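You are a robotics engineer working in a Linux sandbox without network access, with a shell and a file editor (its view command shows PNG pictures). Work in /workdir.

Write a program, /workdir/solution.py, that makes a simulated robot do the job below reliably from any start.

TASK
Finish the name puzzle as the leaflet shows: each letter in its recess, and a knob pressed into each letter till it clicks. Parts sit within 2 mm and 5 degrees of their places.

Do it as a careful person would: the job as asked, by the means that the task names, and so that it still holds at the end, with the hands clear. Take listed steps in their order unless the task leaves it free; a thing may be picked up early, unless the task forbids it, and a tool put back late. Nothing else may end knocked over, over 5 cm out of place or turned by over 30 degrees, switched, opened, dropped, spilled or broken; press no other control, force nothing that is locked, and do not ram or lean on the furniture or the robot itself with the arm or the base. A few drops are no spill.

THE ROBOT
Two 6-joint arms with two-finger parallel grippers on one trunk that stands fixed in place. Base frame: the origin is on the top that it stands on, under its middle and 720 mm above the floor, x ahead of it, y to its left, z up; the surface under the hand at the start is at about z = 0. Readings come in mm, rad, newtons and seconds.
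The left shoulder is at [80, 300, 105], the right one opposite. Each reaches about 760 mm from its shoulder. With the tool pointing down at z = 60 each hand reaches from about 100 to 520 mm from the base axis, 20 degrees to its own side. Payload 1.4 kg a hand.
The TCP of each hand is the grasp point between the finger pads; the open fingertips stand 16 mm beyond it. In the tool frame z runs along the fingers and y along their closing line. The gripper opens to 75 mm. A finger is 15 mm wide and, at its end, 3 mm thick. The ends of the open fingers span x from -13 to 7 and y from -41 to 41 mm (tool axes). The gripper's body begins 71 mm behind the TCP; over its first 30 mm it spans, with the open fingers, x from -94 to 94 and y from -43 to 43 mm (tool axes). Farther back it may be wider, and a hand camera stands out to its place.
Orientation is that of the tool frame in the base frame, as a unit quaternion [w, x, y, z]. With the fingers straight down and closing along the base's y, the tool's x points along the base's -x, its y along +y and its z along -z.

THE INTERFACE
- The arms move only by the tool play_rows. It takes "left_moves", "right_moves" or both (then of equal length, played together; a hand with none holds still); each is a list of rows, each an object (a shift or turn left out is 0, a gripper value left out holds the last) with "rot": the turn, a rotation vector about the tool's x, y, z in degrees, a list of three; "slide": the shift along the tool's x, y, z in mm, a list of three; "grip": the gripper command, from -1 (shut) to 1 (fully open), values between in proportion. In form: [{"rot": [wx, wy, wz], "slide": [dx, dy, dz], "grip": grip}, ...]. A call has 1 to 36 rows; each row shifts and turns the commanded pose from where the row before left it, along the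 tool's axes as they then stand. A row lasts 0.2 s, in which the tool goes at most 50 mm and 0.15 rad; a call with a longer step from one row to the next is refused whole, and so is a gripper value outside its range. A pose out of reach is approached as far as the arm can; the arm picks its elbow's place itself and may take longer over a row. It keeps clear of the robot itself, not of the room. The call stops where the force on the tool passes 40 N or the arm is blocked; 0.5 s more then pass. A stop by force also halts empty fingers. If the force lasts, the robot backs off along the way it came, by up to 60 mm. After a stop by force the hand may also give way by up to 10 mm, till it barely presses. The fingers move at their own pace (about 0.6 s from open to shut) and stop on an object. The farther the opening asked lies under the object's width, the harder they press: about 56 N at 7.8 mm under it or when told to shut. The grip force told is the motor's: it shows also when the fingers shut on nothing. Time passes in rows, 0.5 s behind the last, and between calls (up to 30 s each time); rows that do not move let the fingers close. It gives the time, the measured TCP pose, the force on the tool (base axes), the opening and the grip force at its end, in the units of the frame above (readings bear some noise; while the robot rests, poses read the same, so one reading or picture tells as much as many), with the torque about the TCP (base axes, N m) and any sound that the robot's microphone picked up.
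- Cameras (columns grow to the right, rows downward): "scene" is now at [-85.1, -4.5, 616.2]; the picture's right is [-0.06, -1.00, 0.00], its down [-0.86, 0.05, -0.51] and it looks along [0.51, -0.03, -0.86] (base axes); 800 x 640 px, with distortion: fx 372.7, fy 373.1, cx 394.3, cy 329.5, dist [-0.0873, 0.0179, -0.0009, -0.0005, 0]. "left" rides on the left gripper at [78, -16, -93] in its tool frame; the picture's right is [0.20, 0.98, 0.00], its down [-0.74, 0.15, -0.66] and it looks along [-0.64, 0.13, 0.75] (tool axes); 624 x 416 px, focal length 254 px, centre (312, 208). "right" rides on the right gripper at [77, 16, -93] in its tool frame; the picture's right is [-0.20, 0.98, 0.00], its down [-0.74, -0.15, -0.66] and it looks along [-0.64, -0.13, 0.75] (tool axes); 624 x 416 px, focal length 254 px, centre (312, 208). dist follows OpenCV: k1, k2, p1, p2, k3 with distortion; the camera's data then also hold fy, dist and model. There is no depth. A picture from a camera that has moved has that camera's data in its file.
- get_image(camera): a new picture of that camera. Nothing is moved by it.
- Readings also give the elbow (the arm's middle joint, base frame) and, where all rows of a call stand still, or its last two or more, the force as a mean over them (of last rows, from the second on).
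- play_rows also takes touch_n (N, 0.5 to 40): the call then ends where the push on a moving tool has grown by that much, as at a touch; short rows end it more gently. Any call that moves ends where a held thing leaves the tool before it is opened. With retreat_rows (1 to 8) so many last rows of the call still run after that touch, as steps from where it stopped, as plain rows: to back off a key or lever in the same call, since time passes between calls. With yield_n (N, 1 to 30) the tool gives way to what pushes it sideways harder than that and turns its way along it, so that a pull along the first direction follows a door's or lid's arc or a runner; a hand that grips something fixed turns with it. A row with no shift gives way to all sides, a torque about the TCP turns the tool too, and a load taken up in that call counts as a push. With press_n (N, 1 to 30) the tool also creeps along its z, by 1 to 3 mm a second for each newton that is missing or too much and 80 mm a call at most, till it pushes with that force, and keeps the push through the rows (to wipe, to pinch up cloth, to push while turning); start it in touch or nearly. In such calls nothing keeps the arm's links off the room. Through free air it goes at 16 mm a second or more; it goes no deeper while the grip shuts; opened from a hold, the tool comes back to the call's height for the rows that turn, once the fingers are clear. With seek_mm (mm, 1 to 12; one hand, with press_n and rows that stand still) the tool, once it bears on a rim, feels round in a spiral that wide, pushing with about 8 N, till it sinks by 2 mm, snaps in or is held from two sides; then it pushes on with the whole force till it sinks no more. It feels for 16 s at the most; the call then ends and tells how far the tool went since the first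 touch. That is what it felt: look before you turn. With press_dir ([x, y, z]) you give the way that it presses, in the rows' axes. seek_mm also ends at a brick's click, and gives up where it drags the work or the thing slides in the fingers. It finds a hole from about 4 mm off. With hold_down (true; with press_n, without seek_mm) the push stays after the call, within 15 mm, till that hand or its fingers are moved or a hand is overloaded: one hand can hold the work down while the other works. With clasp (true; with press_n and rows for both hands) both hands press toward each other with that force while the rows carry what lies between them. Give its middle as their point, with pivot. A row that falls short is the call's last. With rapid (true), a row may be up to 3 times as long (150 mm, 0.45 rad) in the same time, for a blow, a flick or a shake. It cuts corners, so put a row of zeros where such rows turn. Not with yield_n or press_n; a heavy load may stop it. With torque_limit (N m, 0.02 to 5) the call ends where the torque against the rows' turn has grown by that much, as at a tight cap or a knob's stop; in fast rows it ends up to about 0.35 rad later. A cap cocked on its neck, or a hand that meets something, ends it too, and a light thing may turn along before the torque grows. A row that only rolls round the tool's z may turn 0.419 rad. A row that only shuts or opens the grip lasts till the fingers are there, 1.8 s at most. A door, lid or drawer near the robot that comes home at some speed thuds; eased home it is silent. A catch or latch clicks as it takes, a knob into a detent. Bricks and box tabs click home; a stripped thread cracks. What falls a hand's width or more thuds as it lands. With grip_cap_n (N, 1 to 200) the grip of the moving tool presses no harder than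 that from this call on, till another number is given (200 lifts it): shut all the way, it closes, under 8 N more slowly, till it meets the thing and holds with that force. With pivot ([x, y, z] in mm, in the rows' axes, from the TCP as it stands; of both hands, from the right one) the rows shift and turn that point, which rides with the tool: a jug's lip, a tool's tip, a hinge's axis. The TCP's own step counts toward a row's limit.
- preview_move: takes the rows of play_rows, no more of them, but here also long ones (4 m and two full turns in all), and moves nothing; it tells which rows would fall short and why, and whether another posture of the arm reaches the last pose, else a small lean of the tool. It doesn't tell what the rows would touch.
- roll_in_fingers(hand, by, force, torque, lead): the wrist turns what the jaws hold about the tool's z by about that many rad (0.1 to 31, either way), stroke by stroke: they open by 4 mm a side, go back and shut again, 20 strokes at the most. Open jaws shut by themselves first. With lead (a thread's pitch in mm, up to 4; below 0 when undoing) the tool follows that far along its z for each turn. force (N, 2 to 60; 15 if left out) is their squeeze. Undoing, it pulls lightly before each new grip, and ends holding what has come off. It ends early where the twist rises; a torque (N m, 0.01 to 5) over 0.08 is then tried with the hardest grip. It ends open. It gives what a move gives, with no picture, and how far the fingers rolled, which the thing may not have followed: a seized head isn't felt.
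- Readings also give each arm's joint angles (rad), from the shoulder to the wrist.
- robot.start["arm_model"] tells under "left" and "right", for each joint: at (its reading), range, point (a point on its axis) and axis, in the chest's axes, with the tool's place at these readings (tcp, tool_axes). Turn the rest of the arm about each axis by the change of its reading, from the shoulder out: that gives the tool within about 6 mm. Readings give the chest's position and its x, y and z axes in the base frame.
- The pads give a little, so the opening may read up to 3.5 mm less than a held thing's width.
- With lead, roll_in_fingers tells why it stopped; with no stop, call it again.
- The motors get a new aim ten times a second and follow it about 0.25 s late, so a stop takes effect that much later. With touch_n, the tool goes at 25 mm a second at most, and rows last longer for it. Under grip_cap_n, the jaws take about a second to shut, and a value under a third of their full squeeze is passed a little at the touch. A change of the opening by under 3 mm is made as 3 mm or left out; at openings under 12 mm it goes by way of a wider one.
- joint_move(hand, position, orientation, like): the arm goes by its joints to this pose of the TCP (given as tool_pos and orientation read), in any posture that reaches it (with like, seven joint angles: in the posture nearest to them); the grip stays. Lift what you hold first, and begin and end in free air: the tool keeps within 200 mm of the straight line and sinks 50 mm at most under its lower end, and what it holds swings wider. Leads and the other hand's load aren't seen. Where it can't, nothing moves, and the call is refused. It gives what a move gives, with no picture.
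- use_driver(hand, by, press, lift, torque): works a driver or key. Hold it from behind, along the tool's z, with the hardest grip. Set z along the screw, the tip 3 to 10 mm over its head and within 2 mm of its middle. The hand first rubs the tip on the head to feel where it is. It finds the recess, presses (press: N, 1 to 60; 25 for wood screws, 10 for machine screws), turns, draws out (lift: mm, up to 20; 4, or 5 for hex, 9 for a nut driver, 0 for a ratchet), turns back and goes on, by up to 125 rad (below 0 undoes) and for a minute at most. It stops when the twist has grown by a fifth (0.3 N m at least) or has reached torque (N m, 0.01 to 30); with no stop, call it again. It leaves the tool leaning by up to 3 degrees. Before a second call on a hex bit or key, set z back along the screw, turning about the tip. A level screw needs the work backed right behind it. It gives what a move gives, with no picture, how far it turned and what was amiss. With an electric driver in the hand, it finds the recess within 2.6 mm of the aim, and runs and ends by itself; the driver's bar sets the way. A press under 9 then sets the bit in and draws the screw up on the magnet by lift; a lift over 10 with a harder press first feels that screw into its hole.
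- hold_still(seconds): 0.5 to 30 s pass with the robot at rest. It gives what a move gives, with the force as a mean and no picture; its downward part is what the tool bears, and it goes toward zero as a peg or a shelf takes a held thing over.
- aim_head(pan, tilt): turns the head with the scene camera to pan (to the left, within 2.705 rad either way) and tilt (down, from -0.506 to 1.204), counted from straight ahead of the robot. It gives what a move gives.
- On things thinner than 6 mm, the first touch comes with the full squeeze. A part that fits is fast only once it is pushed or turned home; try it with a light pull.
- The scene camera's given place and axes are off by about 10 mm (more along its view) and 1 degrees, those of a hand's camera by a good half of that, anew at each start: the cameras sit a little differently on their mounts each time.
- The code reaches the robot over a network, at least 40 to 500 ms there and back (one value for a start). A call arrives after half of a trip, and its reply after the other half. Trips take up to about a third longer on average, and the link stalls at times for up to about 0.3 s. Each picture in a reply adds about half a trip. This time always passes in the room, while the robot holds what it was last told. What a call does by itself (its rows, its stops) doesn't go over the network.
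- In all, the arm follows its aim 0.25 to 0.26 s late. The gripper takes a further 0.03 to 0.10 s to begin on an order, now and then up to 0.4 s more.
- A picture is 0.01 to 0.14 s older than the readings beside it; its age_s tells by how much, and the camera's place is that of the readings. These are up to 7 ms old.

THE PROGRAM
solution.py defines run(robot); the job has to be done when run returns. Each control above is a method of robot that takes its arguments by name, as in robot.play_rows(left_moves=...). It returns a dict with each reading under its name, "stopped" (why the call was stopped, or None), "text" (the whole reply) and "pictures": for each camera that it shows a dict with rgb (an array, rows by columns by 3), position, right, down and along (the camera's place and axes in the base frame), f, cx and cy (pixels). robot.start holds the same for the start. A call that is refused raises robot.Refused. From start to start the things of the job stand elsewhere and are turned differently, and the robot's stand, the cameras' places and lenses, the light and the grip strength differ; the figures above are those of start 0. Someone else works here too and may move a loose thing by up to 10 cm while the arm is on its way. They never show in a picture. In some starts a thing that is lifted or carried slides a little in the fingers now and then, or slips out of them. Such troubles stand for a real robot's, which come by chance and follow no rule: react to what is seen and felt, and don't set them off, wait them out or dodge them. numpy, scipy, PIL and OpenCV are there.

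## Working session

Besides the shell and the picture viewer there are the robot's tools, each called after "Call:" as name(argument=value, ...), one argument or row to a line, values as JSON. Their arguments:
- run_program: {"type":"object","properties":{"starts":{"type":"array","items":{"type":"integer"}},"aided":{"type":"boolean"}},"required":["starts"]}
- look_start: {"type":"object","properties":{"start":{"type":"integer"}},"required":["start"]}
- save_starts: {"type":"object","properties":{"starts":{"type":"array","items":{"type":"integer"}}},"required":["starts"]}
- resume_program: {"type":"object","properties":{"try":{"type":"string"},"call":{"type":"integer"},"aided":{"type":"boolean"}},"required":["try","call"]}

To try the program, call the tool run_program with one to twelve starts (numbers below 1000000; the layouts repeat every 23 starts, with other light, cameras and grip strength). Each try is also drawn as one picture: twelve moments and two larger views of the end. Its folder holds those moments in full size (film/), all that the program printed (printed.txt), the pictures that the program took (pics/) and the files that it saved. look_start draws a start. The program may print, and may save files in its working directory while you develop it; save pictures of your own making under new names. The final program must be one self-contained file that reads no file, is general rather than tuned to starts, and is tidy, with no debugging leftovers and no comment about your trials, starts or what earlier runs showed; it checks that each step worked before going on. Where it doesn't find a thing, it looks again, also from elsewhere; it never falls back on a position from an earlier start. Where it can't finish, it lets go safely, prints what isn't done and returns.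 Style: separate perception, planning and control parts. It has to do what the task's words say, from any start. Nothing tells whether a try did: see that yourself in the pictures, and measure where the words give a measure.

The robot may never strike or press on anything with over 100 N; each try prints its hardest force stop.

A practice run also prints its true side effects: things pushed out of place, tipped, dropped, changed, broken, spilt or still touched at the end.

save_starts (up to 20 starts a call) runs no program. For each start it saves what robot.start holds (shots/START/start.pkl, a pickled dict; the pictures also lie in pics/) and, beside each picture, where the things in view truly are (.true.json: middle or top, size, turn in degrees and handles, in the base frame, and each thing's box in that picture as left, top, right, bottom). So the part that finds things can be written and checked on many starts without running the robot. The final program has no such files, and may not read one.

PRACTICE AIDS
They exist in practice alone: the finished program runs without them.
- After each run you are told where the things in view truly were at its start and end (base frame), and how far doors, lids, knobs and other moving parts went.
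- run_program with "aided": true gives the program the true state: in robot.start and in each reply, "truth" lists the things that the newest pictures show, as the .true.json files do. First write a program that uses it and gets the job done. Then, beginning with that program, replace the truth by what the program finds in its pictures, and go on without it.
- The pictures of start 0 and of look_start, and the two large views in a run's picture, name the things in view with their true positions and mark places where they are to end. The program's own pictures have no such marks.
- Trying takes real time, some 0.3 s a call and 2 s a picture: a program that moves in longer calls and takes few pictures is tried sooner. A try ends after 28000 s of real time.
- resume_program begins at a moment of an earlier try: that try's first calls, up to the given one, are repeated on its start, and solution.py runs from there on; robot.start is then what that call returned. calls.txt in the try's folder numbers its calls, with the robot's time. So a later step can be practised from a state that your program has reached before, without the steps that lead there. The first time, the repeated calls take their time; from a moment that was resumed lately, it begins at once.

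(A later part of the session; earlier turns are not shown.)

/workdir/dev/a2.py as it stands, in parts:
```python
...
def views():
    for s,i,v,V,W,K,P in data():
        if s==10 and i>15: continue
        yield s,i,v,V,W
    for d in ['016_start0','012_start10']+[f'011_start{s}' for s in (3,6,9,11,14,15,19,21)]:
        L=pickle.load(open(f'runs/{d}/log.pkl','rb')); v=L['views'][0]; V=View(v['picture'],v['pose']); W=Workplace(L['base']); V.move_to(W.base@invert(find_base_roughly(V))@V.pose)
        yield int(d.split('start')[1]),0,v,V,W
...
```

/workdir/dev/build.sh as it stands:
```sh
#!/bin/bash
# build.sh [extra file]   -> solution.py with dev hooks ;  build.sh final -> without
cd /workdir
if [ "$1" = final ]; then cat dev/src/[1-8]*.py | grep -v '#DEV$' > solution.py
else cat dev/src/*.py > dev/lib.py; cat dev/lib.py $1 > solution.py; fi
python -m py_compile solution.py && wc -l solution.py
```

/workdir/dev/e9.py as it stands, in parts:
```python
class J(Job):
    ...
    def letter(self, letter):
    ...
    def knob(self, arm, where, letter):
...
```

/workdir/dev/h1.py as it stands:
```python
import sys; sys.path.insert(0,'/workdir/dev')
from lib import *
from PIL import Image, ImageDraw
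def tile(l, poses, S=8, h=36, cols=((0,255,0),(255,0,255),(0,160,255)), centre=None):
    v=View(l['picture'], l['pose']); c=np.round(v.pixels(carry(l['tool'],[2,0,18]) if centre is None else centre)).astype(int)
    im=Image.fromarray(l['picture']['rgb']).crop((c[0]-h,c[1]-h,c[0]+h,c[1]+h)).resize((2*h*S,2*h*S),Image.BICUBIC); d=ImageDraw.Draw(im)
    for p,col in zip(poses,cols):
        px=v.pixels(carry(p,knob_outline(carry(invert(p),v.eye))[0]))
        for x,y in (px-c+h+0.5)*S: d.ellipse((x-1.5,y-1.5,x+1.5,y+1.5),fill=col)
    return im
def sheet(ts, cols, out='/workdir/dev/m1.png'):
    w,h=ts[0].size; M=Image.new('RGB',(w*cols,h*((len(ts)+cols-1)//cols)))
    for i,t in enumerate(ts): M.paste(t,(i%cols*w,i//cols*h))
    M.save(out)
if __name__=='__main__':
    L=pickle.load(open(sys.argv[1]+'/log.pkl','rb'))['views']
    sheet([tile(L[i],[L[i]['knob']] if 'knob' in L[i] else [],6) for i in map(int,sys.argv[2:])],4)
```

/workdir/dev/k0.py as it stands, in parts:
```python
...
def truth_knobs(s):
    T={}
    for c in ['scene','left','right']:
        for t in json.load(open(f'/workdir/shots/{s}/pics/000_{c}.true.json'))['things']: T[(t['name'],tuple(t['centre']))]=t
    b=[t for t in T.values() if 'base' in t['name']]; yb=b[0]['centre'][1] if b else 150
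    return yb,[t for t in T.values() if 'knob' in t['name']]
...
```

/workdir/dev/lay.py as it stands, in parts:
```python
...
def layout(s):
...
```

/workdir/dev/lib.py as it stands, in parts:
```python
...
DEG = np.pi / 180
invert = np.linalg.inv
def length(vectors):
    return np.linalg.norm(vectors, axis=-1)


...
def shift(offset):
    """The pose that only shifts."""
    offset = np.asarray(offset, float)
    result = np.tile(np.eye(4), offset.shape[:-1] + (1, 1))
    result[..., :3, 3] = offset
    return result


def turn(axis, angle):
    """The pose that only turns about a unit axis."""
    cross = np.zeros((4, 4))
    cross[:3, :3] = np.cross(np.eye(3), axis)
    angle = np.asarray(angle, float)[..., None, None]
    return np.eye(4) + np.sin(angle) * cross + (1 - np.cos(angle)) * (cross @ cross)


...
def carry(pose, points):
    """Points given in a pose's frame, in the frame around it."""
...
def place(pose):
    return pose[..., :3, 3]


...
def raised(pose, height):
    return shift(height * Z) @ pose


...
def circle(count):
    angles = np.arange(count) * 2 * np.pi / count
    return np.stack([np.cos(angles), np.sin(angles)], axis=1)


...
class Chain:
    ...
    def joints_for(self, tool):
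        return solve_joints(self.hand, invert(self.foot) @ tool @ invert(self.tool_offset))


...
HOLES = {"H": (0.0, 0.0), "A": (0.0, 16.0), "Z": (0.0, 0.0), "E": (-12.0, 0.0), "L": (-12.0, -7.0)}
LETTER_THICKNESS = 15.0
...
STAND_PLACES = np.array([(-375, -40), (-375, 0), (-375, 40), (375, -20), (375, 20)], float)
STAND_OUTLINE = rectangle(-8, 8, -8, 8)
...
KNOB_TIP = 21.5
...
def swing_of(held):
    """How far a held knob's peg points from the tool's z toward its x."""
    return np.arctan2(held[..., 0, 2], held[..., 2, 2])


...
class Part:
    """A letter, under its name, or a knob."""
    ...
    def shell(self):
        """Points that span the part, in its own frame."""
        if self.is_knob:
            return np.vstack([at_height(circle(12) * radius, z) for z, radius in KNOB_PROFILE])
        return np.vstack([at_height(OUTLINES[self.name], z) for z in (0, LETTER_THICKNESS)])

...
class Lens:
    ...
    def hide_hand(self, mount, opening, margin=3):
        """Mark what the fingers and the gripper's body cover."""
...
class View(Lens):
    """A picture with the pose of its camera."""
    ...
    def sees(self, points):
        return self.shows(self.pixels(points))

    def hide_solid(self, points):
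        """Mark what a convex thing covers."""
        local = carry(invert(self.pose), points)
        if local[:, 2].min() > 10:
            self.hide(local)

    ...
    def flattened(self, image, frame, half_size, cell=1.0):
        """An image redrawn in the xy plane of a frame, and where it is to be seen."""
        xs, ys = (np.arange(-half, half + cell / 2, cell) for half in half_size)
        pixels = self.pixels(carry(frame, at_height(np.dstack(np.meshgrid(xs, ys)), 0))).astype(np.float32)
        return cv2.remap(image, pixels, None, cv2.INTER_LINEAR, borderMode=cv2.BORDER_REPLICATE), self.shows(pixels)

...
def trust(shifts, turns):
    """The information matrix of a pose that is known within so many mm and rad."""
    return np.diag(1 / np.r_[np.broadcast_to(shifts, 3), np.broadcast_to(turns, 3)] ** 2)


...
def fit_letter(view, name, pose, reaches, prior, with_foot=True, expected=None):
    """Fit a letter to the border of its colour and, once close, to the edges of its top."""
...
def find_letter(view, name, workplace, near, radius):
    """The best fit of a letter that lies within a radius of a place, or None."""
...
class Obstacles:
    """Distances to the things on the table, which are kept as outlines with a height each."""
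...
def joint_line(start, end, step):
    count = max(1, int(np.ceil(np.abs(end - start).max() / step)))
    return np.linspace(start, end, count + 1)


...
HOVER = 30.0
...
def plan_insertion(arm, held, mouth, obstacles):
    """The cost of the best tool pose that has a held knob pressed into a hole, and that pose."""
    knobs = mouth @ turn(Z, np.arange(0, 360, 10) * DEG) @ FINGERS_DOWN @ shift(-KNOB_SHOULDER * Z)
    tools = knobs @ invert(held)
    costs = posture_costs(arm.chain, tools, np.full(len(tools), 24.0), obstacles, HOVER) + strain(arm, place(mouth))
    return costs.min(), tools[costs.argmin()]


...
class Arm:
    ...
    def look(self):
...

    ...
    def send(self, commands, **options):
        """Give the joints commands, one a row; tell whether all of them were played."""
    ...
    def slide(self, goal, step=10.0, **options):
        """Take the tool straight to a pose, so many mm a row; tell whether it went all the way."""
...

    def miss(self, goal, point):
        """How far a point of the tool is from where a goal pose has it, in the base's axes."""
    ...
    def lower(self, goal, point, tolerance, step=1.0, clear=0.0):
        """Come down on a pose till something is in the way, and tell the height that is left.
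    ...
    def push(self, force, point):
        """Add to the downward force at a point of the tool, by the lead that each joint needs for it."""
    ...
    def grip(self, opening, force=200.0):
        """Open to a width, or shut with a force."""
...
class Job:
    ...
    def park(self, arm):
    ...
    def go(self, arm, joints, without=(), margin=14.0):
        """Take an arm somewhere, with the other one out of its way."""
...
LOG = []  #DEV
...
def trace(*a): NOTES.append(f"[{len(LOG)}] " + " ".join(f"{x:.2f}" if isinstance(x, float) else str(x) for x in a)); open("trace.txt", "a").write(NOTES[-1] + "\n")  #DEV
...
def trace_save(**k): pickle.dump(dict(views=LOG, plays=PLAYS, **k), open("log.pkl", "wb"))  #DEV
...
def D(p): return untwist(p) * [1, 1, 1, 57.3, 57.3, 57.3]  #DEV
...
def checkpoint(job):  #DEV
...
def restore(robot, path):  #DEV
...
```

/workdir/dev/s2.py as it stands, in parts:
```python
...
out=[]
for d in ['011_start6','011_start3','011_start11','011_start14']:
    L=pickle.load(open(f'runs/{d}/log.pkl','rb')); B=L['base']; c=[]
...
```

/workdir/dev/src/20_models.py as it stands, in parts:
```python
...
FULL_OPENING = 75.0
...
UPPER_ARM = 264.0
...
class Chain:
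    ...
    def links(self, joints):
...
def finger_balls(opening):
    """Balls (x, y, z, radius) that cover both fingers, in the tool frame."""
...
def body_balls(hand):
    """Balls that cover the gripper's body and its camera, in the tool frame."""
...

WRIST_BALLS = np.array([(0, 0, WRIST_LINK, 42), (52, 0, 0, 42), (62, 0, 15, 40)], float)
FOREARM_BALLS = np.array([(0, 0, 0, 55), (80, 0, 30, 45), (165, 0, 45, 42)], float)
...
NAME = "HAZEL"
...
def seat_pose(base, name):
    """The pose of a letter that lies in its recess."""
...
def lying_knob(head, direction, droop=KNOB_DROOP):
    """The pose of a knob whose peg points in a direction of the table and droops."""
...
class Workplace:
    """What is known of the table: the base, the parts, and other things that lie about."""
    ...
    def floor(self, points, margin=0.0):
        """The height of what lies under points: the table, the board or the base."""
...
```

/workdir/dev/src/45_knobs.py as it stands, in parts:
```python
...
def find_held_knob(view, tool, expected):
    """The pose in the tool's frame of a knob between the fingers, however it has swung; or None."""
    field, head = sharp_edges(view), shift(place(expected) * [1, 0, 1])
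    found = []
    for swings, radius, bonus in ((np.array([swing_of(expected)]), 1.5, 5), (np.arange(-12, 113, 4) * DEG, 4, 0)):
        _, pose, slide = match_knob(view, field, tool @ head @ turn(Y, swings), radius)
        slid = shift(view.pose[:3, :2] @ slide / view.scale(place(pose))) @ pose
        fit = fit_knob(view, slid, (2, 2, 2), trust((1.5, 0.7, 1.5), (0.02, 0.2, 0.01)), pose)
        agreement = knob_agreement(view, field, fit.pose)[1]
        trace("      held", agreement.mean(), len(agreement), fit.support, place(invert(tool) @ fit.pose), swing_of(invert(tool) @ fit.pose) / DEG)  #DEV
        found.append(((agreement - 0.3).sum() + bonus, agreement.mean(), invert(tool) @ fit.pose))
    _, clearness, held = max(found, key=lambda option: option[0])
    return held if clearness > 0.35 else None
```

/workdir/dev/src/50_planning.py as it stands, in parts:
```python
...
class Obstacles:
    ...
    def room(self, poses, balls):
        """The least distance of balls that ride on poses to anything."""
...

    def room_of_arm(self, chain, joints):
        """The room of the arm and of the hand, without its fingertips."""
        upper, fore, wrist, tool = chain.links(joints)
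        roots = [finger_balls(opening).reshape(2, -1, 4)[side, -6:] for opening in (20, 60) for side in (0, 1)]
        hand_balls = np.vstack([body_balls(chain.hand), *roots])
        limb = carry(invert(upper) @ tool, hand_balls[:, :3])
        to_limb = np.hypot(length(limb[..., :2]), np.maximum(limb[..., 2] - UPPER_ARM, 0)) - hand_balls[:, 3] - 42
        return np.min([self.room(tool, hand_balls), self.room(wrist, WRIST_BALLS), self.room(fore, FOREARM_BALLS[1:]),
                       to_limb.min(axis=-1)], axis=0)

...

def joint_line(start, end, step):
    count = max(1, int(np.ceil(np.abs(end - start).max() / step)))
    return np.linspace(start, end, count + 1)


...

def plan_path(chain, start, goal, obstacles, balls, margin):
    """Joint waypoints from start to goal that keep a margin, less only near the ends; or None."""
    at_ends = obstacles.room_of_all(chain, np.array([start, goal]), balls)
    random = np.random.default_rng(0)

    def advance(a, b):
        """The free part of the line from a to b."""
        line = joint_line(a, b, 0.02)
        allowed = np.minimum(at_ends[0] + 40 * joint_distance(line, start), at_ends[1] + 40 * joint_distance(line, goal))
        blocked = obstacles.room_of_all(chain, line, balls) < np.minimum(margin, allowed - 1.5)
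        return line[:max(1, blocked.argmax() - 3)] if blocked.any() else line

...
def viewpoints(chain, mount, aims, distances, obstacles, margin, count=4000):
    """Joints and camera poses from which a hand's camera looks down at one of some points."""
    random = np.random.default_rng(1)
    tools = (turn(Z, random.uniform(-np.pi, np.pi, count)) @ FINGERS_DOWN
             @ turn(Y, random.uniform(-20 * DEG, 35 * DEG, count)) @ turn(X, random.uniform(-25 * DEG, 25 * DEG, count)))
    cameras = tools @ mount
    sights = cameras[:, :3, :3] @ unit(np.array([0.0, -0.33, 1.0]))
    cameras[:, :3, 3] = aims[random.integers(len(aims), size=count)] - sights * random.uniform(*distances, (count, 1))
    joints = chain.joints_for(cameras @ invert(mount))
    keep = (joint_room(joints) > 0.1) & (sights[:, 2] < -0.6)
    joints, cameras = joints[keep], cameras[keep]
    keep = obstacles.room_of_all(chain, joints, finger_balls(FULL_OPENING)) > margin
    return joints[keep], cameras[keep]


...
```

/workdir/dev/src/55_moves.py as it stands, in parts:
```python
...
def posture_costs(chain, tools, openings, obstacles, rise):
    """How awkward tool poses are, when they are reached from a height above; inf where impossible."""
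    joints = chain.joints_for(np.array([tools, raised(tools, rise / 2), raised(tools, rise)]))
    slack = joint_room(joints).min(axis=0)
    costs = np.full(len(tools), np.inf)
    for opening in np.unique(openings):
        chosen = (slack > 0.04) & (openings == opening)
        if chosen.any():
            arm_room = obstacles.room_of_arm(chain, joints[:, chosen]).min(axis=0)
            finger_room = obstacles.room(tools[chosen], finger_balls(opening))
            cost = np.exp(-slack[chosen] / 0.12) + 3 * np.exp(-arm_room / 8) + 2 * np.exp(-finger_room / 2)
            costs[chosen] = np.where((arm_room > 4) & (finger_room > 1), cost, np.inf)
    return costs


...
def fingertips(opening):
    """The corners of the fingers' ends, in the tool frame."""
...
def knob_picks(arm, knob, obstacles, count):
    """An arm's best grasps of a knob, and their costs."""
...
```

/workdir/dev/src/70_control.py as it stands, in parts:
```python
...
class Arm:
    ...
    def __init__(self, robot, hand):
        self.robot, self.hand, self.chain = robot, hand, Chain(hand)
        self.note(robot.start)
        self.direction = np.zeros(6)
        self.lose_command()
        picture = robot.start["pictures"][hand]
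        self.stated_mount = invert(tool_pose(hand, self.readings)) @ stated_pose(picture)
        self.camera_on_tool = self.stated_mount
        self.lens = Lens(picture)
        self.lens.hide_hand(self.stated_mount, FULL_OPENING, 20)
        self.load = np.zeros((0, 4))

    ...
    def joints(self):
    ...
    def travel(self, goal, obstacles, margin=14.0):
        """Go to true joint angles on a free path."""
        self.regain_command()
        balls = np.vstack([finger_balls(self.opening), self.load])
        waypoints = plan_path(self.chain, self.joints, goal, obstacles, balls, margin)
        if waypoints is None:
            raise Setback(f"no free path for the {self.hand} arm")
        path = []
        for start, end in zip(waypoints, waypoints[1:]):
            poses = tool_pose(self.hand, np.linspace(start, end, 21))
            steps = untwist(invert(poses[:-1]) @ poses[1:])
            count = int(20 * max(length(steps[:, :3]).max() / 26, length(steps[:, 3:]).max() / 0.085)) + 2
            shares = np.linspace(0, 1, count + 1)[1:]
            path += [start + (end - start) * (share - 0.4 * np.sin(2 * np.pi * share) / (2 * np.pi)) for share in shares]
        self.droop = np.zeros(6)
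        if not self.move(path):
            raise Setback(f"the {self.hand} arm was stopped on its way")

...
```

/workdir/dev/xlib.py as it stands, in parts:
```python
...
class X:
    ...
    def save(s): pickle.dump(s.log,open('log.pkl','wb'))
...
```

View /workdir/dev/m1.png

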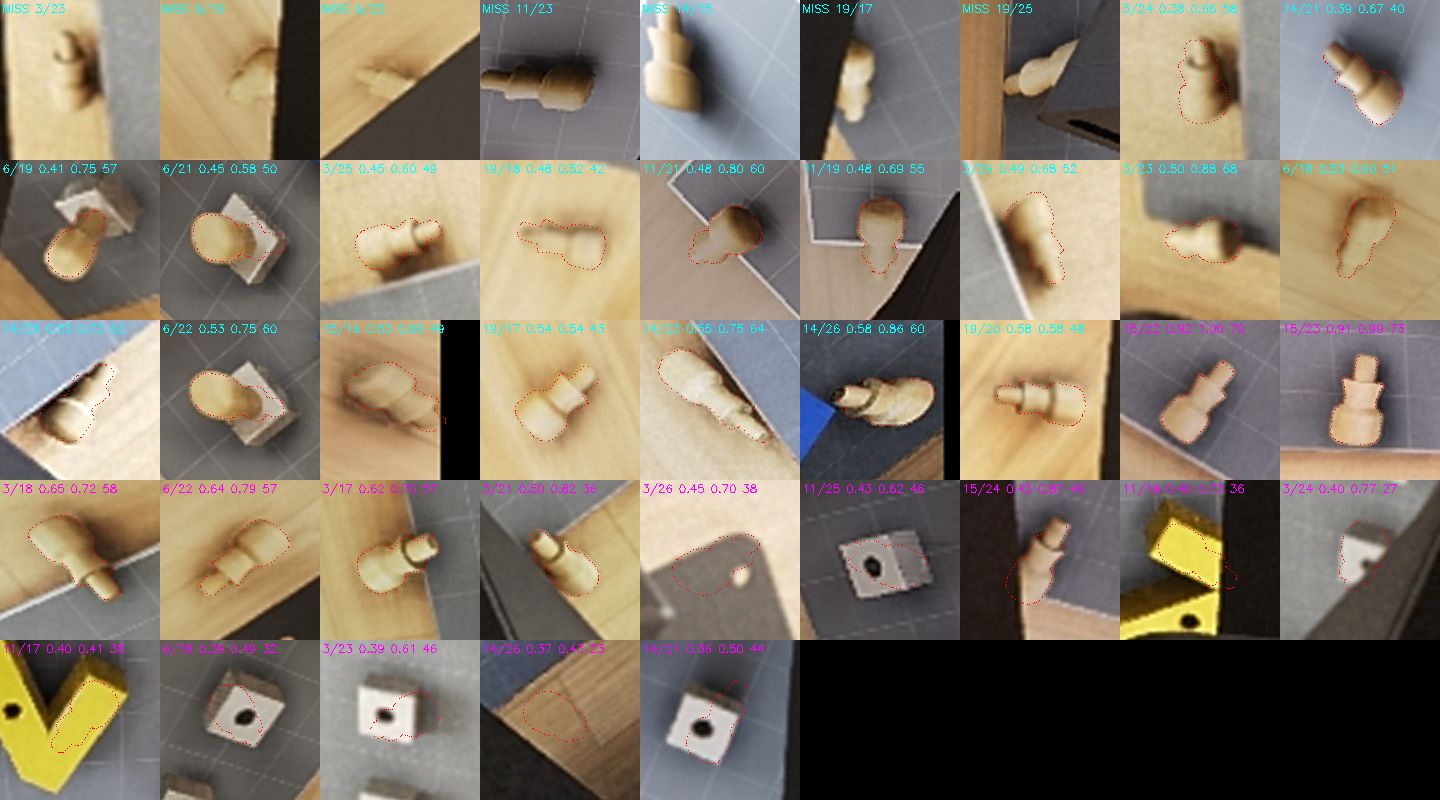

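```bash
cd /workdir; sed -i 's/np.array(\[swing_of(expected)\]), 1.5, 5)/np.array([swing_of(expected)]), 1.5, 2)/' dev/src/45_knobs.py; cat > dev/e10.py <<'E'
def extra(arm): return {k: v for k, v in arm.reply.items() if not k.startswith(("left", "right", "chest", "head", "text", "pictures", "time"))}
class J(Job):
    def held_knob(self, arm, held):
        view = arm.look(); view.hide_hand(arm.camera_on_tool, arm.opening, 1); h = find_held_knob(view, arm.tool, held)
        trace('held knob', place(h), swing_of(h) / DEG, h[1, 2] / DEG, carry(h, KNOB_TIP * Z), arm.opening); LOG[-1]['knob'] = arm.tool @ h
        return shift(place(h)) @ turn(Y, swing_of(h)) @ turn(X, -h[1, 2]), view
    def insert(self, arm, letter):
        W = self.workplace; O = Obstacles(W); held = self.held; knob = Part('knob', np.eye(4))
        mouth = letter.pose @ shift([*HOLES[letter.name], LETTER_THICKNESS])
        cost, goal = plan_insertion(arm, held, mouth, O); trace('insertion', cost)
        self.go(arm, arm.chain.joints_for(raised(goal, HOVER)))
        for h in (0, 1):
            held, view = self.held_knob(arm, held); view.hide_solid(carry(arm.tool @ held, knob.shell()))
            fit = fit_letter(view, letter.name, letter.pose, (5, 3, 2, 2), trust((2, 2, 0.7), (0.005, 0.005, 0.03)), with_foot=False)
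            trace('letter', D(invert(letter.pose) @ fit.pose), fit.support, fit.count); LOG[-1]['letter'] = (letter.name, fit.pose)
            tip = carry(held, KNOB_TIP * Z)
            goal = shift(carry(fit.pose, [*HOLES[letter.name], LETTER_THICKNESS]) - carry(goal, tip)) @ goal
            if h == 0: arm.slide(raised(goal, 10)); arm.lower(raised(goal, 4), tip, 1.0, 2)
        self.goal, self.tip, self.held = goal, tip, held; checkpoint(self)
        left = arm.lower(raised(goal, -7.85), tip, 0.6, 1.0, 7.85); trace('left', left); self.held_knob(arm, held)
        if left > 7: return
        start = arm.command
        for i in range(9):
            ok = arm.push(3, tip)
            trace('push', 3 * i + 3, ok, arm.miss(goal, tip), D(invert(arm.tool) @ goal)[3:], arm.reply[arm.hand + '_contact_force'], arm.reply[arm.hand + '_wrist_torque'], extra(arm))
            if not ok: break
        arm.look()
        arm.send(joint_line(arm.command, start, 0.02)[1:]); arm.grip(26); arm.load = np.zeros((0, 4))
        arm.slide(raised(arm.tool, HOVER)); arm.look()
        for a in self.arms: self.park(a)
def run(robot):
    job = restore(robot, '/workdir/runs/019_start0/ck246.pkl')
    try:
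        job.insert(job.arms[0], job.workplace.letters['H'])
    finally:
        trace_save(base=job.workplace.base)
E
dev/build.sh dev/e10.py
```

```text
1756 solution.py
```

Call:
resume_program(
  try="019_start0",
  call=246,
)

```text
start 0: the program ran to its end; ended at 400 s after 40 calls; force stops 0; side effects: none; picture: runs/020_start0/film.png
truly, at the start (base frame, mm): puzzle letter middle [239.0, -318.0, 14.0], turned -107.0 degrees; puzzle letter middle [197.0, -224.0, 14.0], turned 6.0 degrees; puzzle letter middle [204.0, 209.0, 14.0], turned 36.0 degrees; puzzle letter middle [158.0, -395.0, 14.0], turned 92.0 degrees; puzzle letter middle [331.0, 252.0, 14.0], turned 111.0 degrees; puzzle knob middle [377.0, 301.0, 12.0], turned 41.0 degrees; puzzle knob middle [199.0, 86.0, 12.0], turned -168.0 degrees; puzzle knob middle [306.0, 399.0, 6.0], turned -95.0 degrees; puzzle knob middle [353.0, -477.0, 6.0], turned -57.0 degrees; puzzle knob middle [369.0, -272.0, 12.0], turned -109.0 degrees; name puzzle base middle [295.0, -50.0, 12.0], turned -90.0 degrees; project board middle [275.0, -50.0, 8.0], turned -90.0 degrees; yellow t-shirt middle [140.0, 540.0, 32.0], its own corners (two of the hem, then the upper outer ends) [[144.0, 461.0, 1.0], [141.0, 533.0, 1.0], [244.0, 579.0, 1.0], [65.0, 479.0, 1.0]], the middle of its top edge [165.0, 634.0, 2.0], 21% lying open; leaflet middle [502.0, 41.0, 273.0], turned -89.0 degrees; dish of teal paint middle [710.0, 340.0, 148.0], turned 90.0 degrees; round gift tag middle [715.0, -288.0, 154.0], turned 90.0 degrees
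truly, at the end (base frame, mm): puzzle letter middle [296.0, 78.0, 21.0], turned -90.0 degrees; puzzle letter middle [295.0, 10.0, 21.0], turned -90.0 degrees; puzzle letter middle [204.0, 209.0, 14.0], turned 36.0 degrees; puzzle letter middle [158.0, -395.0, 14.0], turned 92.0 degrees; puzzle letter middle [331.0, 252.0, 14.0], turned 111.0 degrees; puzzle knob middle [377.0, 301.0, 12.0], turned 41.0 degrees; puzzle knob middle [296.0, 78.0, 34.0], turned 98.0 degrees; puzzle knob middle [306.0, 399.0, 6.0], turned -95.0 degrees; puzzle knob middle [353.0, -477.0, 6.0], turned -57.0 degrees; puzzle knob middle [369.0, -272.0, 12.0], turned -109.0 degrees; yellow t-shirt middle [140.0, 540.0, 32.0], its own corners (two of the hem, then the upper outer ends) [[144.0, 461.0, 1.0], [141.0, 533.0, 1.0], [244.0, 579.0, 1.0], [65.0, 479.0, 1.0]], the middle of its top edge [165.0, 634.0, 2.0], 21% lying open
```

```bash
cd /workdir; cut -c1-230 runs/020_start0/trace.txt
```

```text
[0] insertion 0.08
[1]       held 0.72 41 0.88 [-0.15 -0.07 13.51] 6.48
[1]       held 0.71 43 0.89 [-0.14 -0.11 13.52] 6.27
[1] held knob [-0.15 -0.07 13.51] 6.48 -0.09 [ 2.27 -0.11 34.88] 11.50
[1] letter [ 0.8  -0.94 -0.27  0.05 -0.35 -0.17] 0.94 110
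[1]    lower 0.00 [-0.29  0.65 -7.22] [-0.21 -0.09  0.03]
[1]    lower 0 [-0.01 -0.6  -4.2 ] [-0.24 -0.13  0.11]
[1]    lower 0 [-0.87 -0.37 -1.22] [ 0.   -0.05  0.12]
[1]    lower 0 [-0.4  -0.36 -0.47] [-0.06 -0.1   0.08]
[2]       held 0.62 44 0.82 [-0.52 -0.19 13.7 ] 8.32
[2]       held 0.50 51 0.61 [-0.43 -0.3  13.6 ] 19.49
[2] held knob [-0.52 -0.19 13.7 ] 8.32 -0.34 [ 2.59 -0.32 34.98] 11.50
[2] letter [ 0.9  -0.82 -0.12  0.08 -0.24 -0.11] 0.93 100
[2] checkpoint 253
[2]    lower 0.00 [ -0.56   0.1  -11.97] [ 0.03 -0.03 -0.02]
[2]    lower 0 [ -0.02  -1.29 -10.73] [-0.09 -0.14  0.04]
[2]    lower 0.09 [  0.31  -0.67 -10.83] [-0.1  -0.14  0.04]
[2]    lower 0.54 [ -0.43  -0.56 -10.49] [ 0.04 -0.01  0.06]
[2]    lower 1.21 [ -0.9    0.16 -10.35] [0.2  0.15 0.05]
[2]    lower 0.64 [ 0.06  0.75 -9.31] [ 0.09  0.07 -0.1 ]
[2]    lower 0.28 [ 0.15 -0.14 -8.2 ] [ 0.02 -0.01 -0.1 ]
[2]    lower 0.65 [-0.62 -0.21 -7.57] [0.2  0.16 0.04]
[2]    lower 0.97 [-0.57 -0.44 -6.98] [ 0.19  0.15 -0.07]
[2]    lower 1.78 [ 0.    0.59 -6.98] [ 0.23  0.2  -0.12]
[2]    lower 1.13 [-0.35  0.21 -5.33] [ 0.03 -0.01 -0.09]
[2]    lower 2.02 [ 0.15  0.72 -5.22] [ 0.   -0.01 -0.27]
[2]    lower 2.27 [ 0.1   0.19 -4.7 ] [-0.06 -0.09 -0.15]
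[2]    lower 2.40 [ 0.17  1.14 -3.84] [ 0.24 -0.09 -0.09]
[2]    lower 1.67 [-0.34 -0.36 -3.02] [ 0.04 -0.01  0.14]
[2]    lower 1.62 [-0.49 -0.33 -1.97] [-0.05 -0.09  0.18]
[2]    lower 0.79 [-0.15 -0.26 -0.16] [-0.01 -0.06  0.27]
[2] left 0.16
[3]       held 0.43 49 0.55 [ 0.16  0.88 13.14] 10.24
[3]       held 0.42 50 0.42 [-0.27  0.71 13.64] 12.09
[3] held knob [ 0.16  0.88 13.14] 10.24 2.14 [ 3.97  1.68 34.28] 11.50
[3] push 3 True [0.26 0.2  8.14] [-0.01 -0.06  0.1 ] [2.5, -0.9, 6.8] [-0.02, 0.08, -0.03] {'stopped': None}
[3] push 6 True [ 0.37 -0.3   8.04] [-0.05 -0.17  0.25] [0.7, -0.9, 6.8] [-0.07, 0.01, -0.02] {'stopped': None}
[3] push 9 True [-0.81 -1.25  8.11] [ 0.02 -0.14  0.25] [1.0, -0.8, 10.4] [-0.03, 0.0, 0.04] {'stopped': None}
[3] push 12 True [ 0.24 -0.52  8.63] [-0.03 -0.19  0.13] [0.4, -1.1, 13.2] [-0.07, -0.04, -0.01] {'stopped': None}
[3] push 15 True [ 0.99 -0.24  9.64] [-0.05 -0.19 -0.03] [2.2, -2.0, 15.6] [-0.14, -0.02, -0.02] {'stopped': None, 'heard': 'snap'}
[3] push 18 True [ 0.43 -1.03  9.85] [-0.18 -0.19  0.18] [0.7, -0.7, 19.3] [-0.13, -0.06, -0.01] {'stopped': None}
[3] push 21 True [ 1.01 -0.63 10.16] [-0.21 -0.19  0.01] [0.0, 0.2, 20.8] [-0.16, -0.04, 0.0] {'stopped': None}
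[3] push 24 True [ 2.43 -1.81 11.72] [-0.41 -0.55  0.03] [0.5, -0.4, 23.9] [-0.18, -0.07, -0.04] {'stopped': None}
[3] push 27 True [ 2.12 -3.53 13.14] [-0.55 -0.71  0.25] [-0.6, -0.4, 25.8] [-0.17, -0.06, 0.01] {'stopped': None}
```

```bash
cd /workdir; cat dev/lay.py; python - <<'E'
import sys; sys.path.insert(0,'/workdir/dev')
from k1 import *
for s in range(23):
    yb,K=truth_knobs(s)
    print(s,yb,' '.join(f"({yb-k['centre'][1]:.0f},{k['centre'][0]-295:.0f},z{k['centre'][2]:.0f},t{k['tilt']:.0f})" for k in K))
E
```

```text
import sys; sys.path.insert(0,'/workdir/dev')
from lib import *
import json
nm={46:'H',52:'A',44:'Z',42:'E',40:'L'}
def layout(s):
    T={}
    for c in ['scene','left','right']:
        for t in json.load(open(f'/workdir/shots/{s}/pics/000_{c}.true.json'))['things']: T[(t['name'],tuple(t['centre']))]=t
    T=list(T.values()); b=[t for t in T if 'base' in t['name']]; yb=b[0]['centre'][1] if b else 150
    W=Workplace(shift([295,yb,18])@turn(Z,-np.pi/2))
    for t in T:
        if 'letter' in t['name']:
            n=nm[int(t['size'][0])]; W.letters[n]=Part(n,shift(np.array(t['centre'])-[0,0,7.5])@turn(Z,t['yaw']*DEG))
        if 'knob' in t['name']: W.knobs.append(t)
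    W.raw=W.knobs; W.knobs=[]
    W.clutter=[np.array([140,yb+590])+circle(12)*[100,110]]
    return W
class A:
    def __init__(s,h): s.hand=h; s.chain=Chain(h); s.chain.set_terms(0*Chain.USUAL)
arms=[A(h) for h in HANDS]
if __name__=='__main__':
  for s in range(23):
    W=layout(s); o=f'{s}: '; t0=time.time()
    for n in NAME:
        if n not in W.letters: continue
        L=W.letters[n]
        for k in range(3):
            m=plan_letter(L,arms,W)
            if not m: o+=f' {n}:FAIL'; break
            m=m[0]; o+=f' {n}:{m.arm.hand[0]}{m.cost:.1f}/{np.arccos(-m.grasp.tool[2,2])/DEG:.0f}'+('' if m.final else '>'); L.pose=m.goal
            if m.final: break
    print(o,f'{time.time()-t0:.1f}s')
0 -50.0 (-351,82,z12,t83) (-136,-96,z12,t83) (-449,11,z6,t83) (427,58,z6,t83) (222,74,z12,t83)
1 -50.0 (-390,96,z12,t83) (-209,-56,z12,t83) (-314,8,z12,t83) (72,76,z12,t83) (230,-107,z12,t83)
2 150 (-414,89,z12,t83) (-387,-123,z12,t83) (-461,1,z6,t83) (270,86,z12,t83) (264,48,z12,t83)
3 150.0 (-196,58,z12,t83) (-262,-86,z12,t83) (431,42,z6,t83) (397,94,z12,t83)
4 -50.0 (-346,95,z12,t83) (-291,-134,z12,t83) (-229,-177,z6,t83) (278,-91,z12,t83)
5 50.0 (-272,63,z12,t83) (-389,-103,z12,t83) (-187,-94,z12,t83) (228,-83,z12,t83) (406,45,z12,t83)
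6 150 (-375,40,z22,t0) (-466,-40,z6,t83) (317,0,z12,t83) (253,-54,z12,t83)
7 -50.0 (-346,64,z12,t83) (-161,-73,z12,t83) (-471,-82,z6,t83) (119,79,z12,t83) (350,-72,z12,t83)
8 50.0 (-419,93,z12,t83) (-456,-23,z6,t83) (342,4,z12,t83) (317,-79,z12,t83)
9 150 (-185,89,z12,t83) (-206,-89,z12,t83) (-208,-140,z11,t113) (437,10,z6,t83) (234,-80,z12,t83)
10 50.0 (-344,73,z12,t83) (-306,-99,z12,t83) (158,-70,z12,t83) (246,-107,z12,t83)
11 -50.0 (-325,45,z12,t83) (-340,-50,z12,t83) (-239,-153,z8,t67) (347,-108,z12,t83) (415,-117,z12,t82)
12 250.0 (-367,60,z12,t83) (-386,-35,z12,t83) (-282,-39,z12,t83) (329,80,z12,t83) (441,2,z6,t83)
13 50.0 (-269,93,z12,t83) (-310,-112,z12,t83) (224,-81,z12,t83) (122,77,z12,t83)
14 50.0 (-348,64,z12,t83) (-399,-94,z12,t83) (-265,-70,z12,t83) (400,-100,z12,t83) (282,-147,z6,t83)
15 -50.0 (-318,42,z12,t83) (-151,-182,z6,t83) (-169,-91,z12,t83) (140,79,z12,t83)
16 -50.0 (-201,48,z12,t83) (-194,-113,z12,t83) (-319,-18,z12,t83) (343,78,z12,t83) (413,3,z12,t83)
17 -50.0 (-341,87,z12,t83) (-273,-108,z12,t83) (-201,-125,z12,t83) (303,-37,z12,t83) (241,6,z12,t83)
18 50.0 (-192,87,z12,t83) (-240,-53,z12,t83) (387,58,z12,t83) (329,76,z12,t83)
19 -50.0 (-66,76,z12,t83) (-293,-122,z12,t83) (-463,-71,z6,t83) (328,12,z12,t83) (56,84,z12,t83)
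20 150.0 (-172,92,z12,t83) (-462,-39,z6,t83) (-304,-34,z12,t83) (348,-109,z12,t83) (384,40,z12,t83)
21 150 (-365,75,z12,t83) (-451,-118,z6,t83) (-449,-36,z6,t83) (290,-138,z11,t79) (343,-96,z12,t83)
22 -50.0 (-344,85,z12,t83) (-234,-108,z12,t83) (-389,-130,z12,t83) (233,-4,z12,t83) (345,91,z12,t83)
```

```bash
cd /workdir; python - <<'E'
p='dev/src/50_planning.py'; s=open(p).read()
a=s.index("    def room_of_arm"); b=s.index("def joint_line")
s=s[:a]+'''    def room_of_arm(self, chain, joints, opening):
        """The room of the arm and of the hand, without its fingertips."""
        upper, fore, wrist, tool = chain.links(joints)
        hand_balls = np.vstack([body_balls(chain.hand), *finger_balls(opening).reshape(2, -1, 4)[:, -6:]])
        limb = carry(invert(upper) @ tool, hand_balls[:, :3])
        to_limb = np.hypot(length(limb[..., :2]), np.maximum(limb[..., 2] - UPPER_ARM, 0)) - hand_balls[:, 3] - 42
        return np.min([self.room(tool, hand_balls), self.room(wrist, WRIST_BALLS), self.room(fore, FOREARM_BALLS[1:]),
                       to_limb.min(axis=-1)], axis=0)

    def room_of_all(self, chain, joints, opening, load=NO_LOAD):
        """The room of the arm, its fingers, and the balls that cover its load."""
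        balls = np.vstack([finger_balls(opening), load])
        return np.minimum(self.room_of_arm(chain, joints, opening), self.room(chain.tool(joints), balls))


'''+s[b:]
s=s.replace('''def plan_path(chain, start, goal, obstacles, balls, margin):
    """Joint waypoints from start to goal that keep a margin, less only near the ends; or None."""
    at_ends = obstacles.room_of_all(chain, np.array([start, goal]), balls)''','''def plan_path(start, goal, room, margin):
    """Joint waypoints from start to goal with a margin of room, less only near the ends; or None."""
    at_ends = room(np.array([start, goal]))''')
s=s.replace("blocked = obstacles.room_of_all(chain, line, balls) <","blocked = room(line) <")
s=s.replace("obstacles.room_of_all(chain, joints, finger_balls(FULL_OPENING)) > margin","obstacles.room_of_all(chain, joints, FULL_OPENING) > margin")
open(p,'w').write(s)
p='dev/src/20_models.py'; s=open(p).read()
s=s.replace("WRIST_BALLS = ","NO_LOAD = np.zeros((0, 4))\nWRIST_BALLS = ",1)
open(p,'w').write(s)
p='dev/src/70_control.py'; s=open(p).read()
s=s.replace('''        balls = np.vstack([finger_balls(self.opening), self.load])
        waypoints = plan_path(self.chain, self.joints, goal, obstacles, balls, margin)
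''','''        waypoints = plan_path(self.joints, goal, lambda joints: obstacles.room_of_all(self.chain, joints, self.opening, self.load), margin)
''').replace("self.load = np.zeros((0, 4))","self.load = NO_LOAD")
open(p,'w').write(s)
p='dev/src/55_moves.py'; s=open(p).read()
s=s.replace("obstacles.room_of_arm(chain, joints[:, chosen])","obstacles.room_of_arm(chain, joints[:, chosen], opening)")
open(p,'w').write(s)
E
dev/build.sh >/dev/null; cat > dev/k8.py <<'E'
from lay import *
from k1 import truth_knobs
for s in range(23):
  yb,K=truth_knobs(s); W=Workplace(shift([295,yb,18])@turn(Z,-np.pi/2)); W.letters={n:Part(n,seat_pose(W.base,n)) for n in NAME}; W.clutter=[np.array([140,yb+590])+circle(12)*[100,110]]; O=Obstacles(W)
  for kk in K:
    o='';cs=[]
    for d in range(0,360,30):
        c=np.array(kk['centre'],float); h=c-7*np.array([np.cos(d*DEG),np.sin(d*DEG),0]); h[2]=W.floor(h)+6.5; k=Part('knob',lying_knob(h,d*DEG))
        cs.append(min(knob_picks(a,k,O,1)[1].min(initial=np.inf) for a in arms))
    if max(cs)>6: print(s,yb,f"({yb-c[1]:.0f},{c[0]-295:.0f},z{c[2]:.0f})",' '.join(f'{c:4.1f}' for c in cs))
E
time python dev/k8.py
```

```text
0 -50.0 (-351,82,z12)  8.1  5.8  3.0  4.6  6.5  9.2  inf  9.2  4.7  4.6  4.6  5.8
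0 -50.0 (427,58,z6)  5.2  5.0  3.9  2.8  4.4  5.3  7.4  inf  inf  inf  5.1  5.1
0 -50.0 (222,74,z12)  5.9  4.7  4.1  3.9  4.7  8.2  inf  8.0  5.6  3.9  3.2  4.7
1 -50.0 (-390,96,z12)  inf  7.6  5.4  6.8  8.7  inf  inf  inf  7.5  6.8  6.5  7.6
1 -50.0 (72,76,z12)  7.1  5.2  4.7  4.3  4.8  8.6  inf  8.6  5.6  4.0  5.0  5.2
2 150 (-414,89,z12)  inf  6.8  5.4  6.2  8.3  inf  inf  7.3  7.7  8.2  inf  6.9
2 150 (270,86,z12)  inf  5.5  5.1  5.9  5.2  8.2  inf  8.3  7.1  5.7  3.2  4.9
3 150.0 (-196,58,z12)  4.0  3.3  2.9  3.2  inf  6.0  6.5  5.5  4.6  2.8  2.8  3.6
3 150.0 (431,42,z6)  3.2  3.4  2.5  2.6  3.0  4.1  4.4  7.4  7.3  3.2  4.0  4.1
3 150.0 (397,94,z12)  inf  7.3  6.3  6.5  6.7  inf  inf  inf  8.3  6.5  4.3  6.3
4 -50.0 (-346,95,z12)  inf  7.4  5.0  6.6  8.5  inf  inf  inf  7.0  6.6  6.4  7.4
4 -50.0 (-291,-134,z12)  7.4  inf  2.0  2.1  2.1  2.8  2.2  1.8  2.0  3.1  3.7  6.9
5 50.0 (-272,63,z12)  2.7  3.7  3.0  3.2  4.6  6.0  9.1  6.0  4.0  3.1  3.0  3.7
7 -50.0 (-346,64,z12)  2.8  3.8  2.3  3.2  4.8  6.1  9.2  6.1  3.9  3.5  3.1  3.8
7 -50.0 (119,79,z12)  7.5  5.4  4.4  4.5  5.9  inf  inf  9.5  6.2  4.3  4.3  5.4
8 50.0 (-419,93,z12)  inf  6.0  6.0  6.6  8.2  inf  inf  inf  8.1  8.0  inf  inf
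9 150 (-185,89,z12)  inf  7.5  5.4  6.0  7.7  inf  inf  inf  7.3  5.9  5.3  6.8
9 150 (-208,-140,z11)  inf  inf  inf  2.9  2.4  2.7  4.0  3.9  2.3  1.8  inf  inf
10 50.0 (-344,73,z12)  5.7  4.6  4.0  3.9  5.5  8.5  inf  7.9  5.5  3.9  3.8  4.6
11 -50.0 (415,-117,z12)  1.6  1.6  6.7  5.3  inf  1.6  1.6  1.8  1.7  1.9  2.2  2.2
12 250.0 (-367,60,z12)  2.7  5.2  inf  5.5  6.0  5.6  7.5  5.9  5.5  inf  5.3  3.4
12 250.0 (-386,-35,z12)  4.0  3.8  1.9  4.1  5.3  6.8  3.0  2.0  2.0  2.0  2.6  4.1
12 250.0 (329,80,z12)  7.7  4.4  4.4  4.5  4.4  7.5  inf  7.5  5.6  4.4  2.9  4.2
13 50.0 (-269,93,z12)  inf  7.2  4.3  6.4  8.7  inf  inf  inf  6.8  6.4  5.9  7.2
13 50.0 (122,77,z12)  7.2  5.1  4.5  4.2  5.0  8.6  inf  8.5  5.3  4.1  4.6  5.1
14 50.0 (-348,64,z12)  2.7  3.8  3.5  3.3  4.7  6.1  9.2  6.1  5.1  3.6  3.2  3.8
14 50.0 (282,-147,z6)  3.1  4.7  5.0  inf  inf  inf  inf  6.3  5.6  6.6  5.8  4.0
15 -50.0 (140,79,z12)  7.5  5.4  4.4  4.4  5.9  inf  inf  8.8  6.2  4.3  4.3  5.4
16 -50.0 (343,78,z12)  7.4  5.2  4.3  4.2  6.1  8.7  inf  8.7  6.1  4.2  4.3  5.2
16 -50.0 (413,3,z12)  1.7  1.6  1.7  inf  1.9  2.4  2.4  2.6  2.2  1.9  1.9  1.9
17 -50.0 (-341,87,z12)  inf  6.7  3.4  5.8  7.3  inf  inf  inf  5.5  5.8  5.2  6.8
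18 50.0 (-192,87,z12)  inf  7.2  5.3  5.8  7.5  inf  inf  inf  6.6  5.8  5.2  6.8
18 50.0 (387,58,z12)  2.3  3.3  2.8  2.8  3.7  5.5  6.5  5.5  4.2  2.9  2.2  3.3
18 50.0 (329,76,z12)  7.2  5.0  4.2  4.0  4.2  8.3  inf  8.3  5.8  4.0  2.8  4.6
19 -50.0 (-66,76,z12)  7.1  5.2  5.0  4.0  4.9  8.4  inf  8.6  4.9  4.0  4.7  5.2
19 -50.0 (56,84,z12)  inf  6.9  5.1  5.2  6.6  9.8  inf 10.2  6.7  5.0  4.1  6.6
20 150.0 (-172,92,z12)  inf  inf  5.8  6.2  8.0  inf  inf  inf  7.3  6.2  5.7  7.1
20 150.0 (384,40,z12)  2.3  4.1  inf  2.7  2.8  3.8  3.3  3.8  4.6  inf  2.8  2.1
21 150 (-365,75,z12)  6.1  4.8  4.1  4.2  6.2  8.1  inf  8.1  5.7  4.0  4.7  4.8
22 -50.0 (-344,85,z12)  inf  6.7  3.2  5.2  6.9  9.6  inf  9.6  5.1  5.2  4.9  6.8
22 -50.0 (-389,-130,z12)  6.3  5.2  2.9  3.5  2.0  3.0  5.0  3.3  2.3  2.9  3.3  3.4
22 -50.0 (345,91,z12)  inf  7.0  5.5  6.1  7.9  inf  inf  inf  7.9  6.2  5.7  7.0
real	0m56.856s
user	0m56.834s
sys	0m0.216s
```

```bash
cd /workdir; cat > dev/s1.py <<'E'
from h1 import *
import glob
acc={}
for d in ['011_start3','011_start9','011_start11','011_start14','011_start15','011_start19','011_start21','011_start6','012_start10']:
    L=pickle.load(open(f'runs/{d}/log.pkl','rb')); base=L['base']
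    for i,v in enumerate(L['views']):
        if not v['hand'] or i<15: continue
        V=View(v['picture'],v['pose']); V.hide_hand(v['mount'],v['opening'])
        fr=base@shift([0,0,-2]); flat,seen=V.flattened(V.rgb,fr,(430,110),0.5)
        xs,ys=np.meshgrid(np.arange(-430,430.25,.5),np.arange(-110,110.25,.5)); P=carry(fr,np.dstack([xs,ys,0*xs])); dd=length(P-V.eye)
        w=seen*(200/dd)**6*((V.eye[2]-16)/dd)**6
        acc['s']=acc.get('s',0)+flat*w[...,None]; acc['w']=acc.get('w',0)+w
im=(acc['s']/(acc['w'][...,None]+1e-9)).astype(np.uint8)[::-1].copy()
for u in range(-420,421,20): cv2.line(im,(860+2*u,0),(860+2*u,10),(255,0,0)); 
for u in range(-400,401,100): cv2.putText(im,str(u),(860+2*u-10,22),0,.4,(255,0,0))
for s in STAND_PLACES: cv2.polylines(im,[np.round((s+STAND_OUTLINE)*[2,-2]+[860,220]).astype(np.int32)],True,(0,255,0))
Image.fromarray(im).save('dev/m1.png')
E
python dev/s1.py
```

```text
(no output)
```

View /workdir/dev/m1.png

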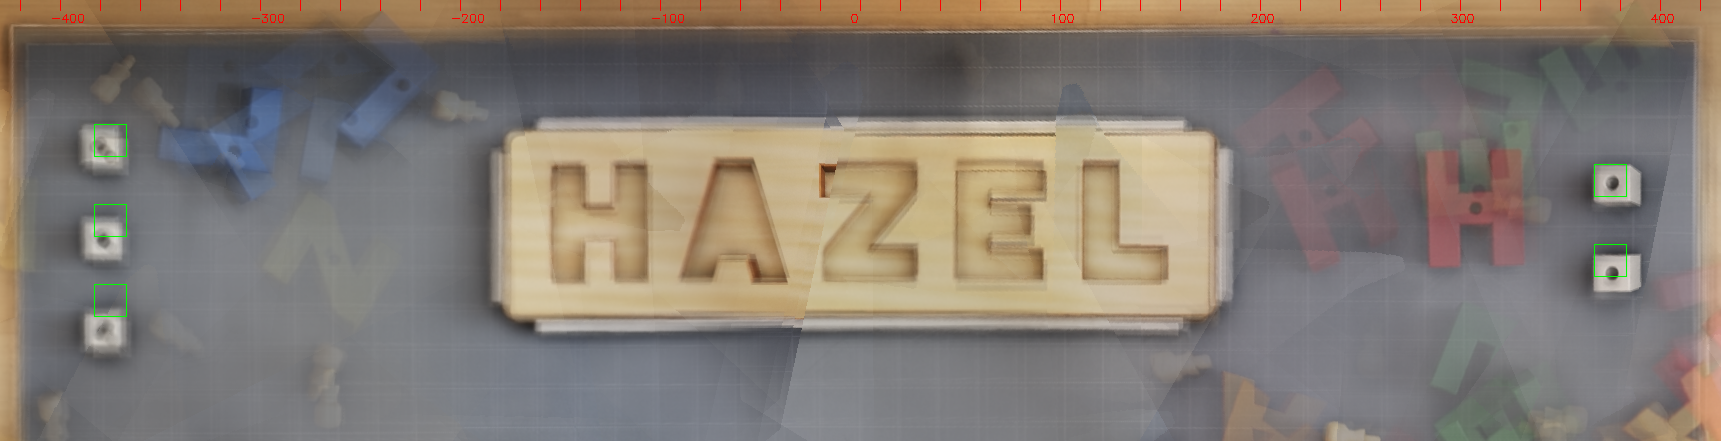

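```bash
cd /workdir; cat > dev/s2.py <<'E'
from h1 import *
from lay import layout
acc={n:[] for n in NAME}
for d in ['011_start3','011_start9','011_start11','011_start14','011_start15','011_start19','011_start21','011_start6','012_start10']:
    L=pickle.load(open(f'runs/{d}/log.pkl','rb')); base=L['base']; W0=layout(int(d.split('start')[1])); M=base@invert(W0.base); W=Workplace(base)
    for i,v in enumerate(L['views']):
        if not v['hand'] or i<15: continue
        V=View(v['picture'],v['pose']); V.hide_hand(v['mount'],v['opening'])
        for n,l in W0.letters.items():
            p=carry(M,place(l.pose))
            if V.sees(p+[[0,0,15],[30,0,15],[-30,0,15],[0,30,15],[0,-30,15]]).all() and length(V.eye-p)<270:
                f=find_letter(V,n,W,p,21)
                if f and f.support>.85:
                    flat,seen=V.flattened(V.rgb,f.pose@shift(15*Z),(32,32),0.25); acc[n].append((flat,carry(invert(f.pose),V.eye)))
ts=[]
for n in NAME:
    cs=[]
    for flat,eye in acc[n]:
        g=flat.max(2); c=np.array(HOLES[n])*4+128; x0,y0=c.astype(int)-24; w=g[y0:y0+49,x0:x0+49]; top=np.percentile(w,75); m=(w<top-(top-w.min())*.4)
        k,lab=cv2.connectedComponents(m.astype(np.uint8)); m=lab==lab[np.unravel_index(w.argmin(),w.shape)]
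        ys,xs=np.nonzero(m); cs.append(((xs.mean()+x0-128)/4,(ys.mean()+y0-128)/4,np.sqrt(m.sum()/np.pi)/4))
    cs=np.array(cs); print(n,len(cs),np.median(cs,0),1.48*np.median(abs(cs-np.median(cs,0)),0))
    ts.append(Image.fromarray(np.mean([a[0] for a in acc[n]],0).astype(np.uint8)[::-1]))
sheet(ts,5)
E
python dev/s2.py
```

```text
H 9 [ 0.12 -0.03  3.08] [0.21 0.21 0.12]
A 9 [-0.17 15.05  2.95] [0.22 0.42 0.05]
Z 4 [ 0.05 -0.07  2.86] [0.21 0.24 0.09]
E 3 [-10.94  -0.11   3.26] [0.07 0.03 0.1 ]
L 4 [-12.01  -8.4    3.11] [0.29 0.41 0.02]
```

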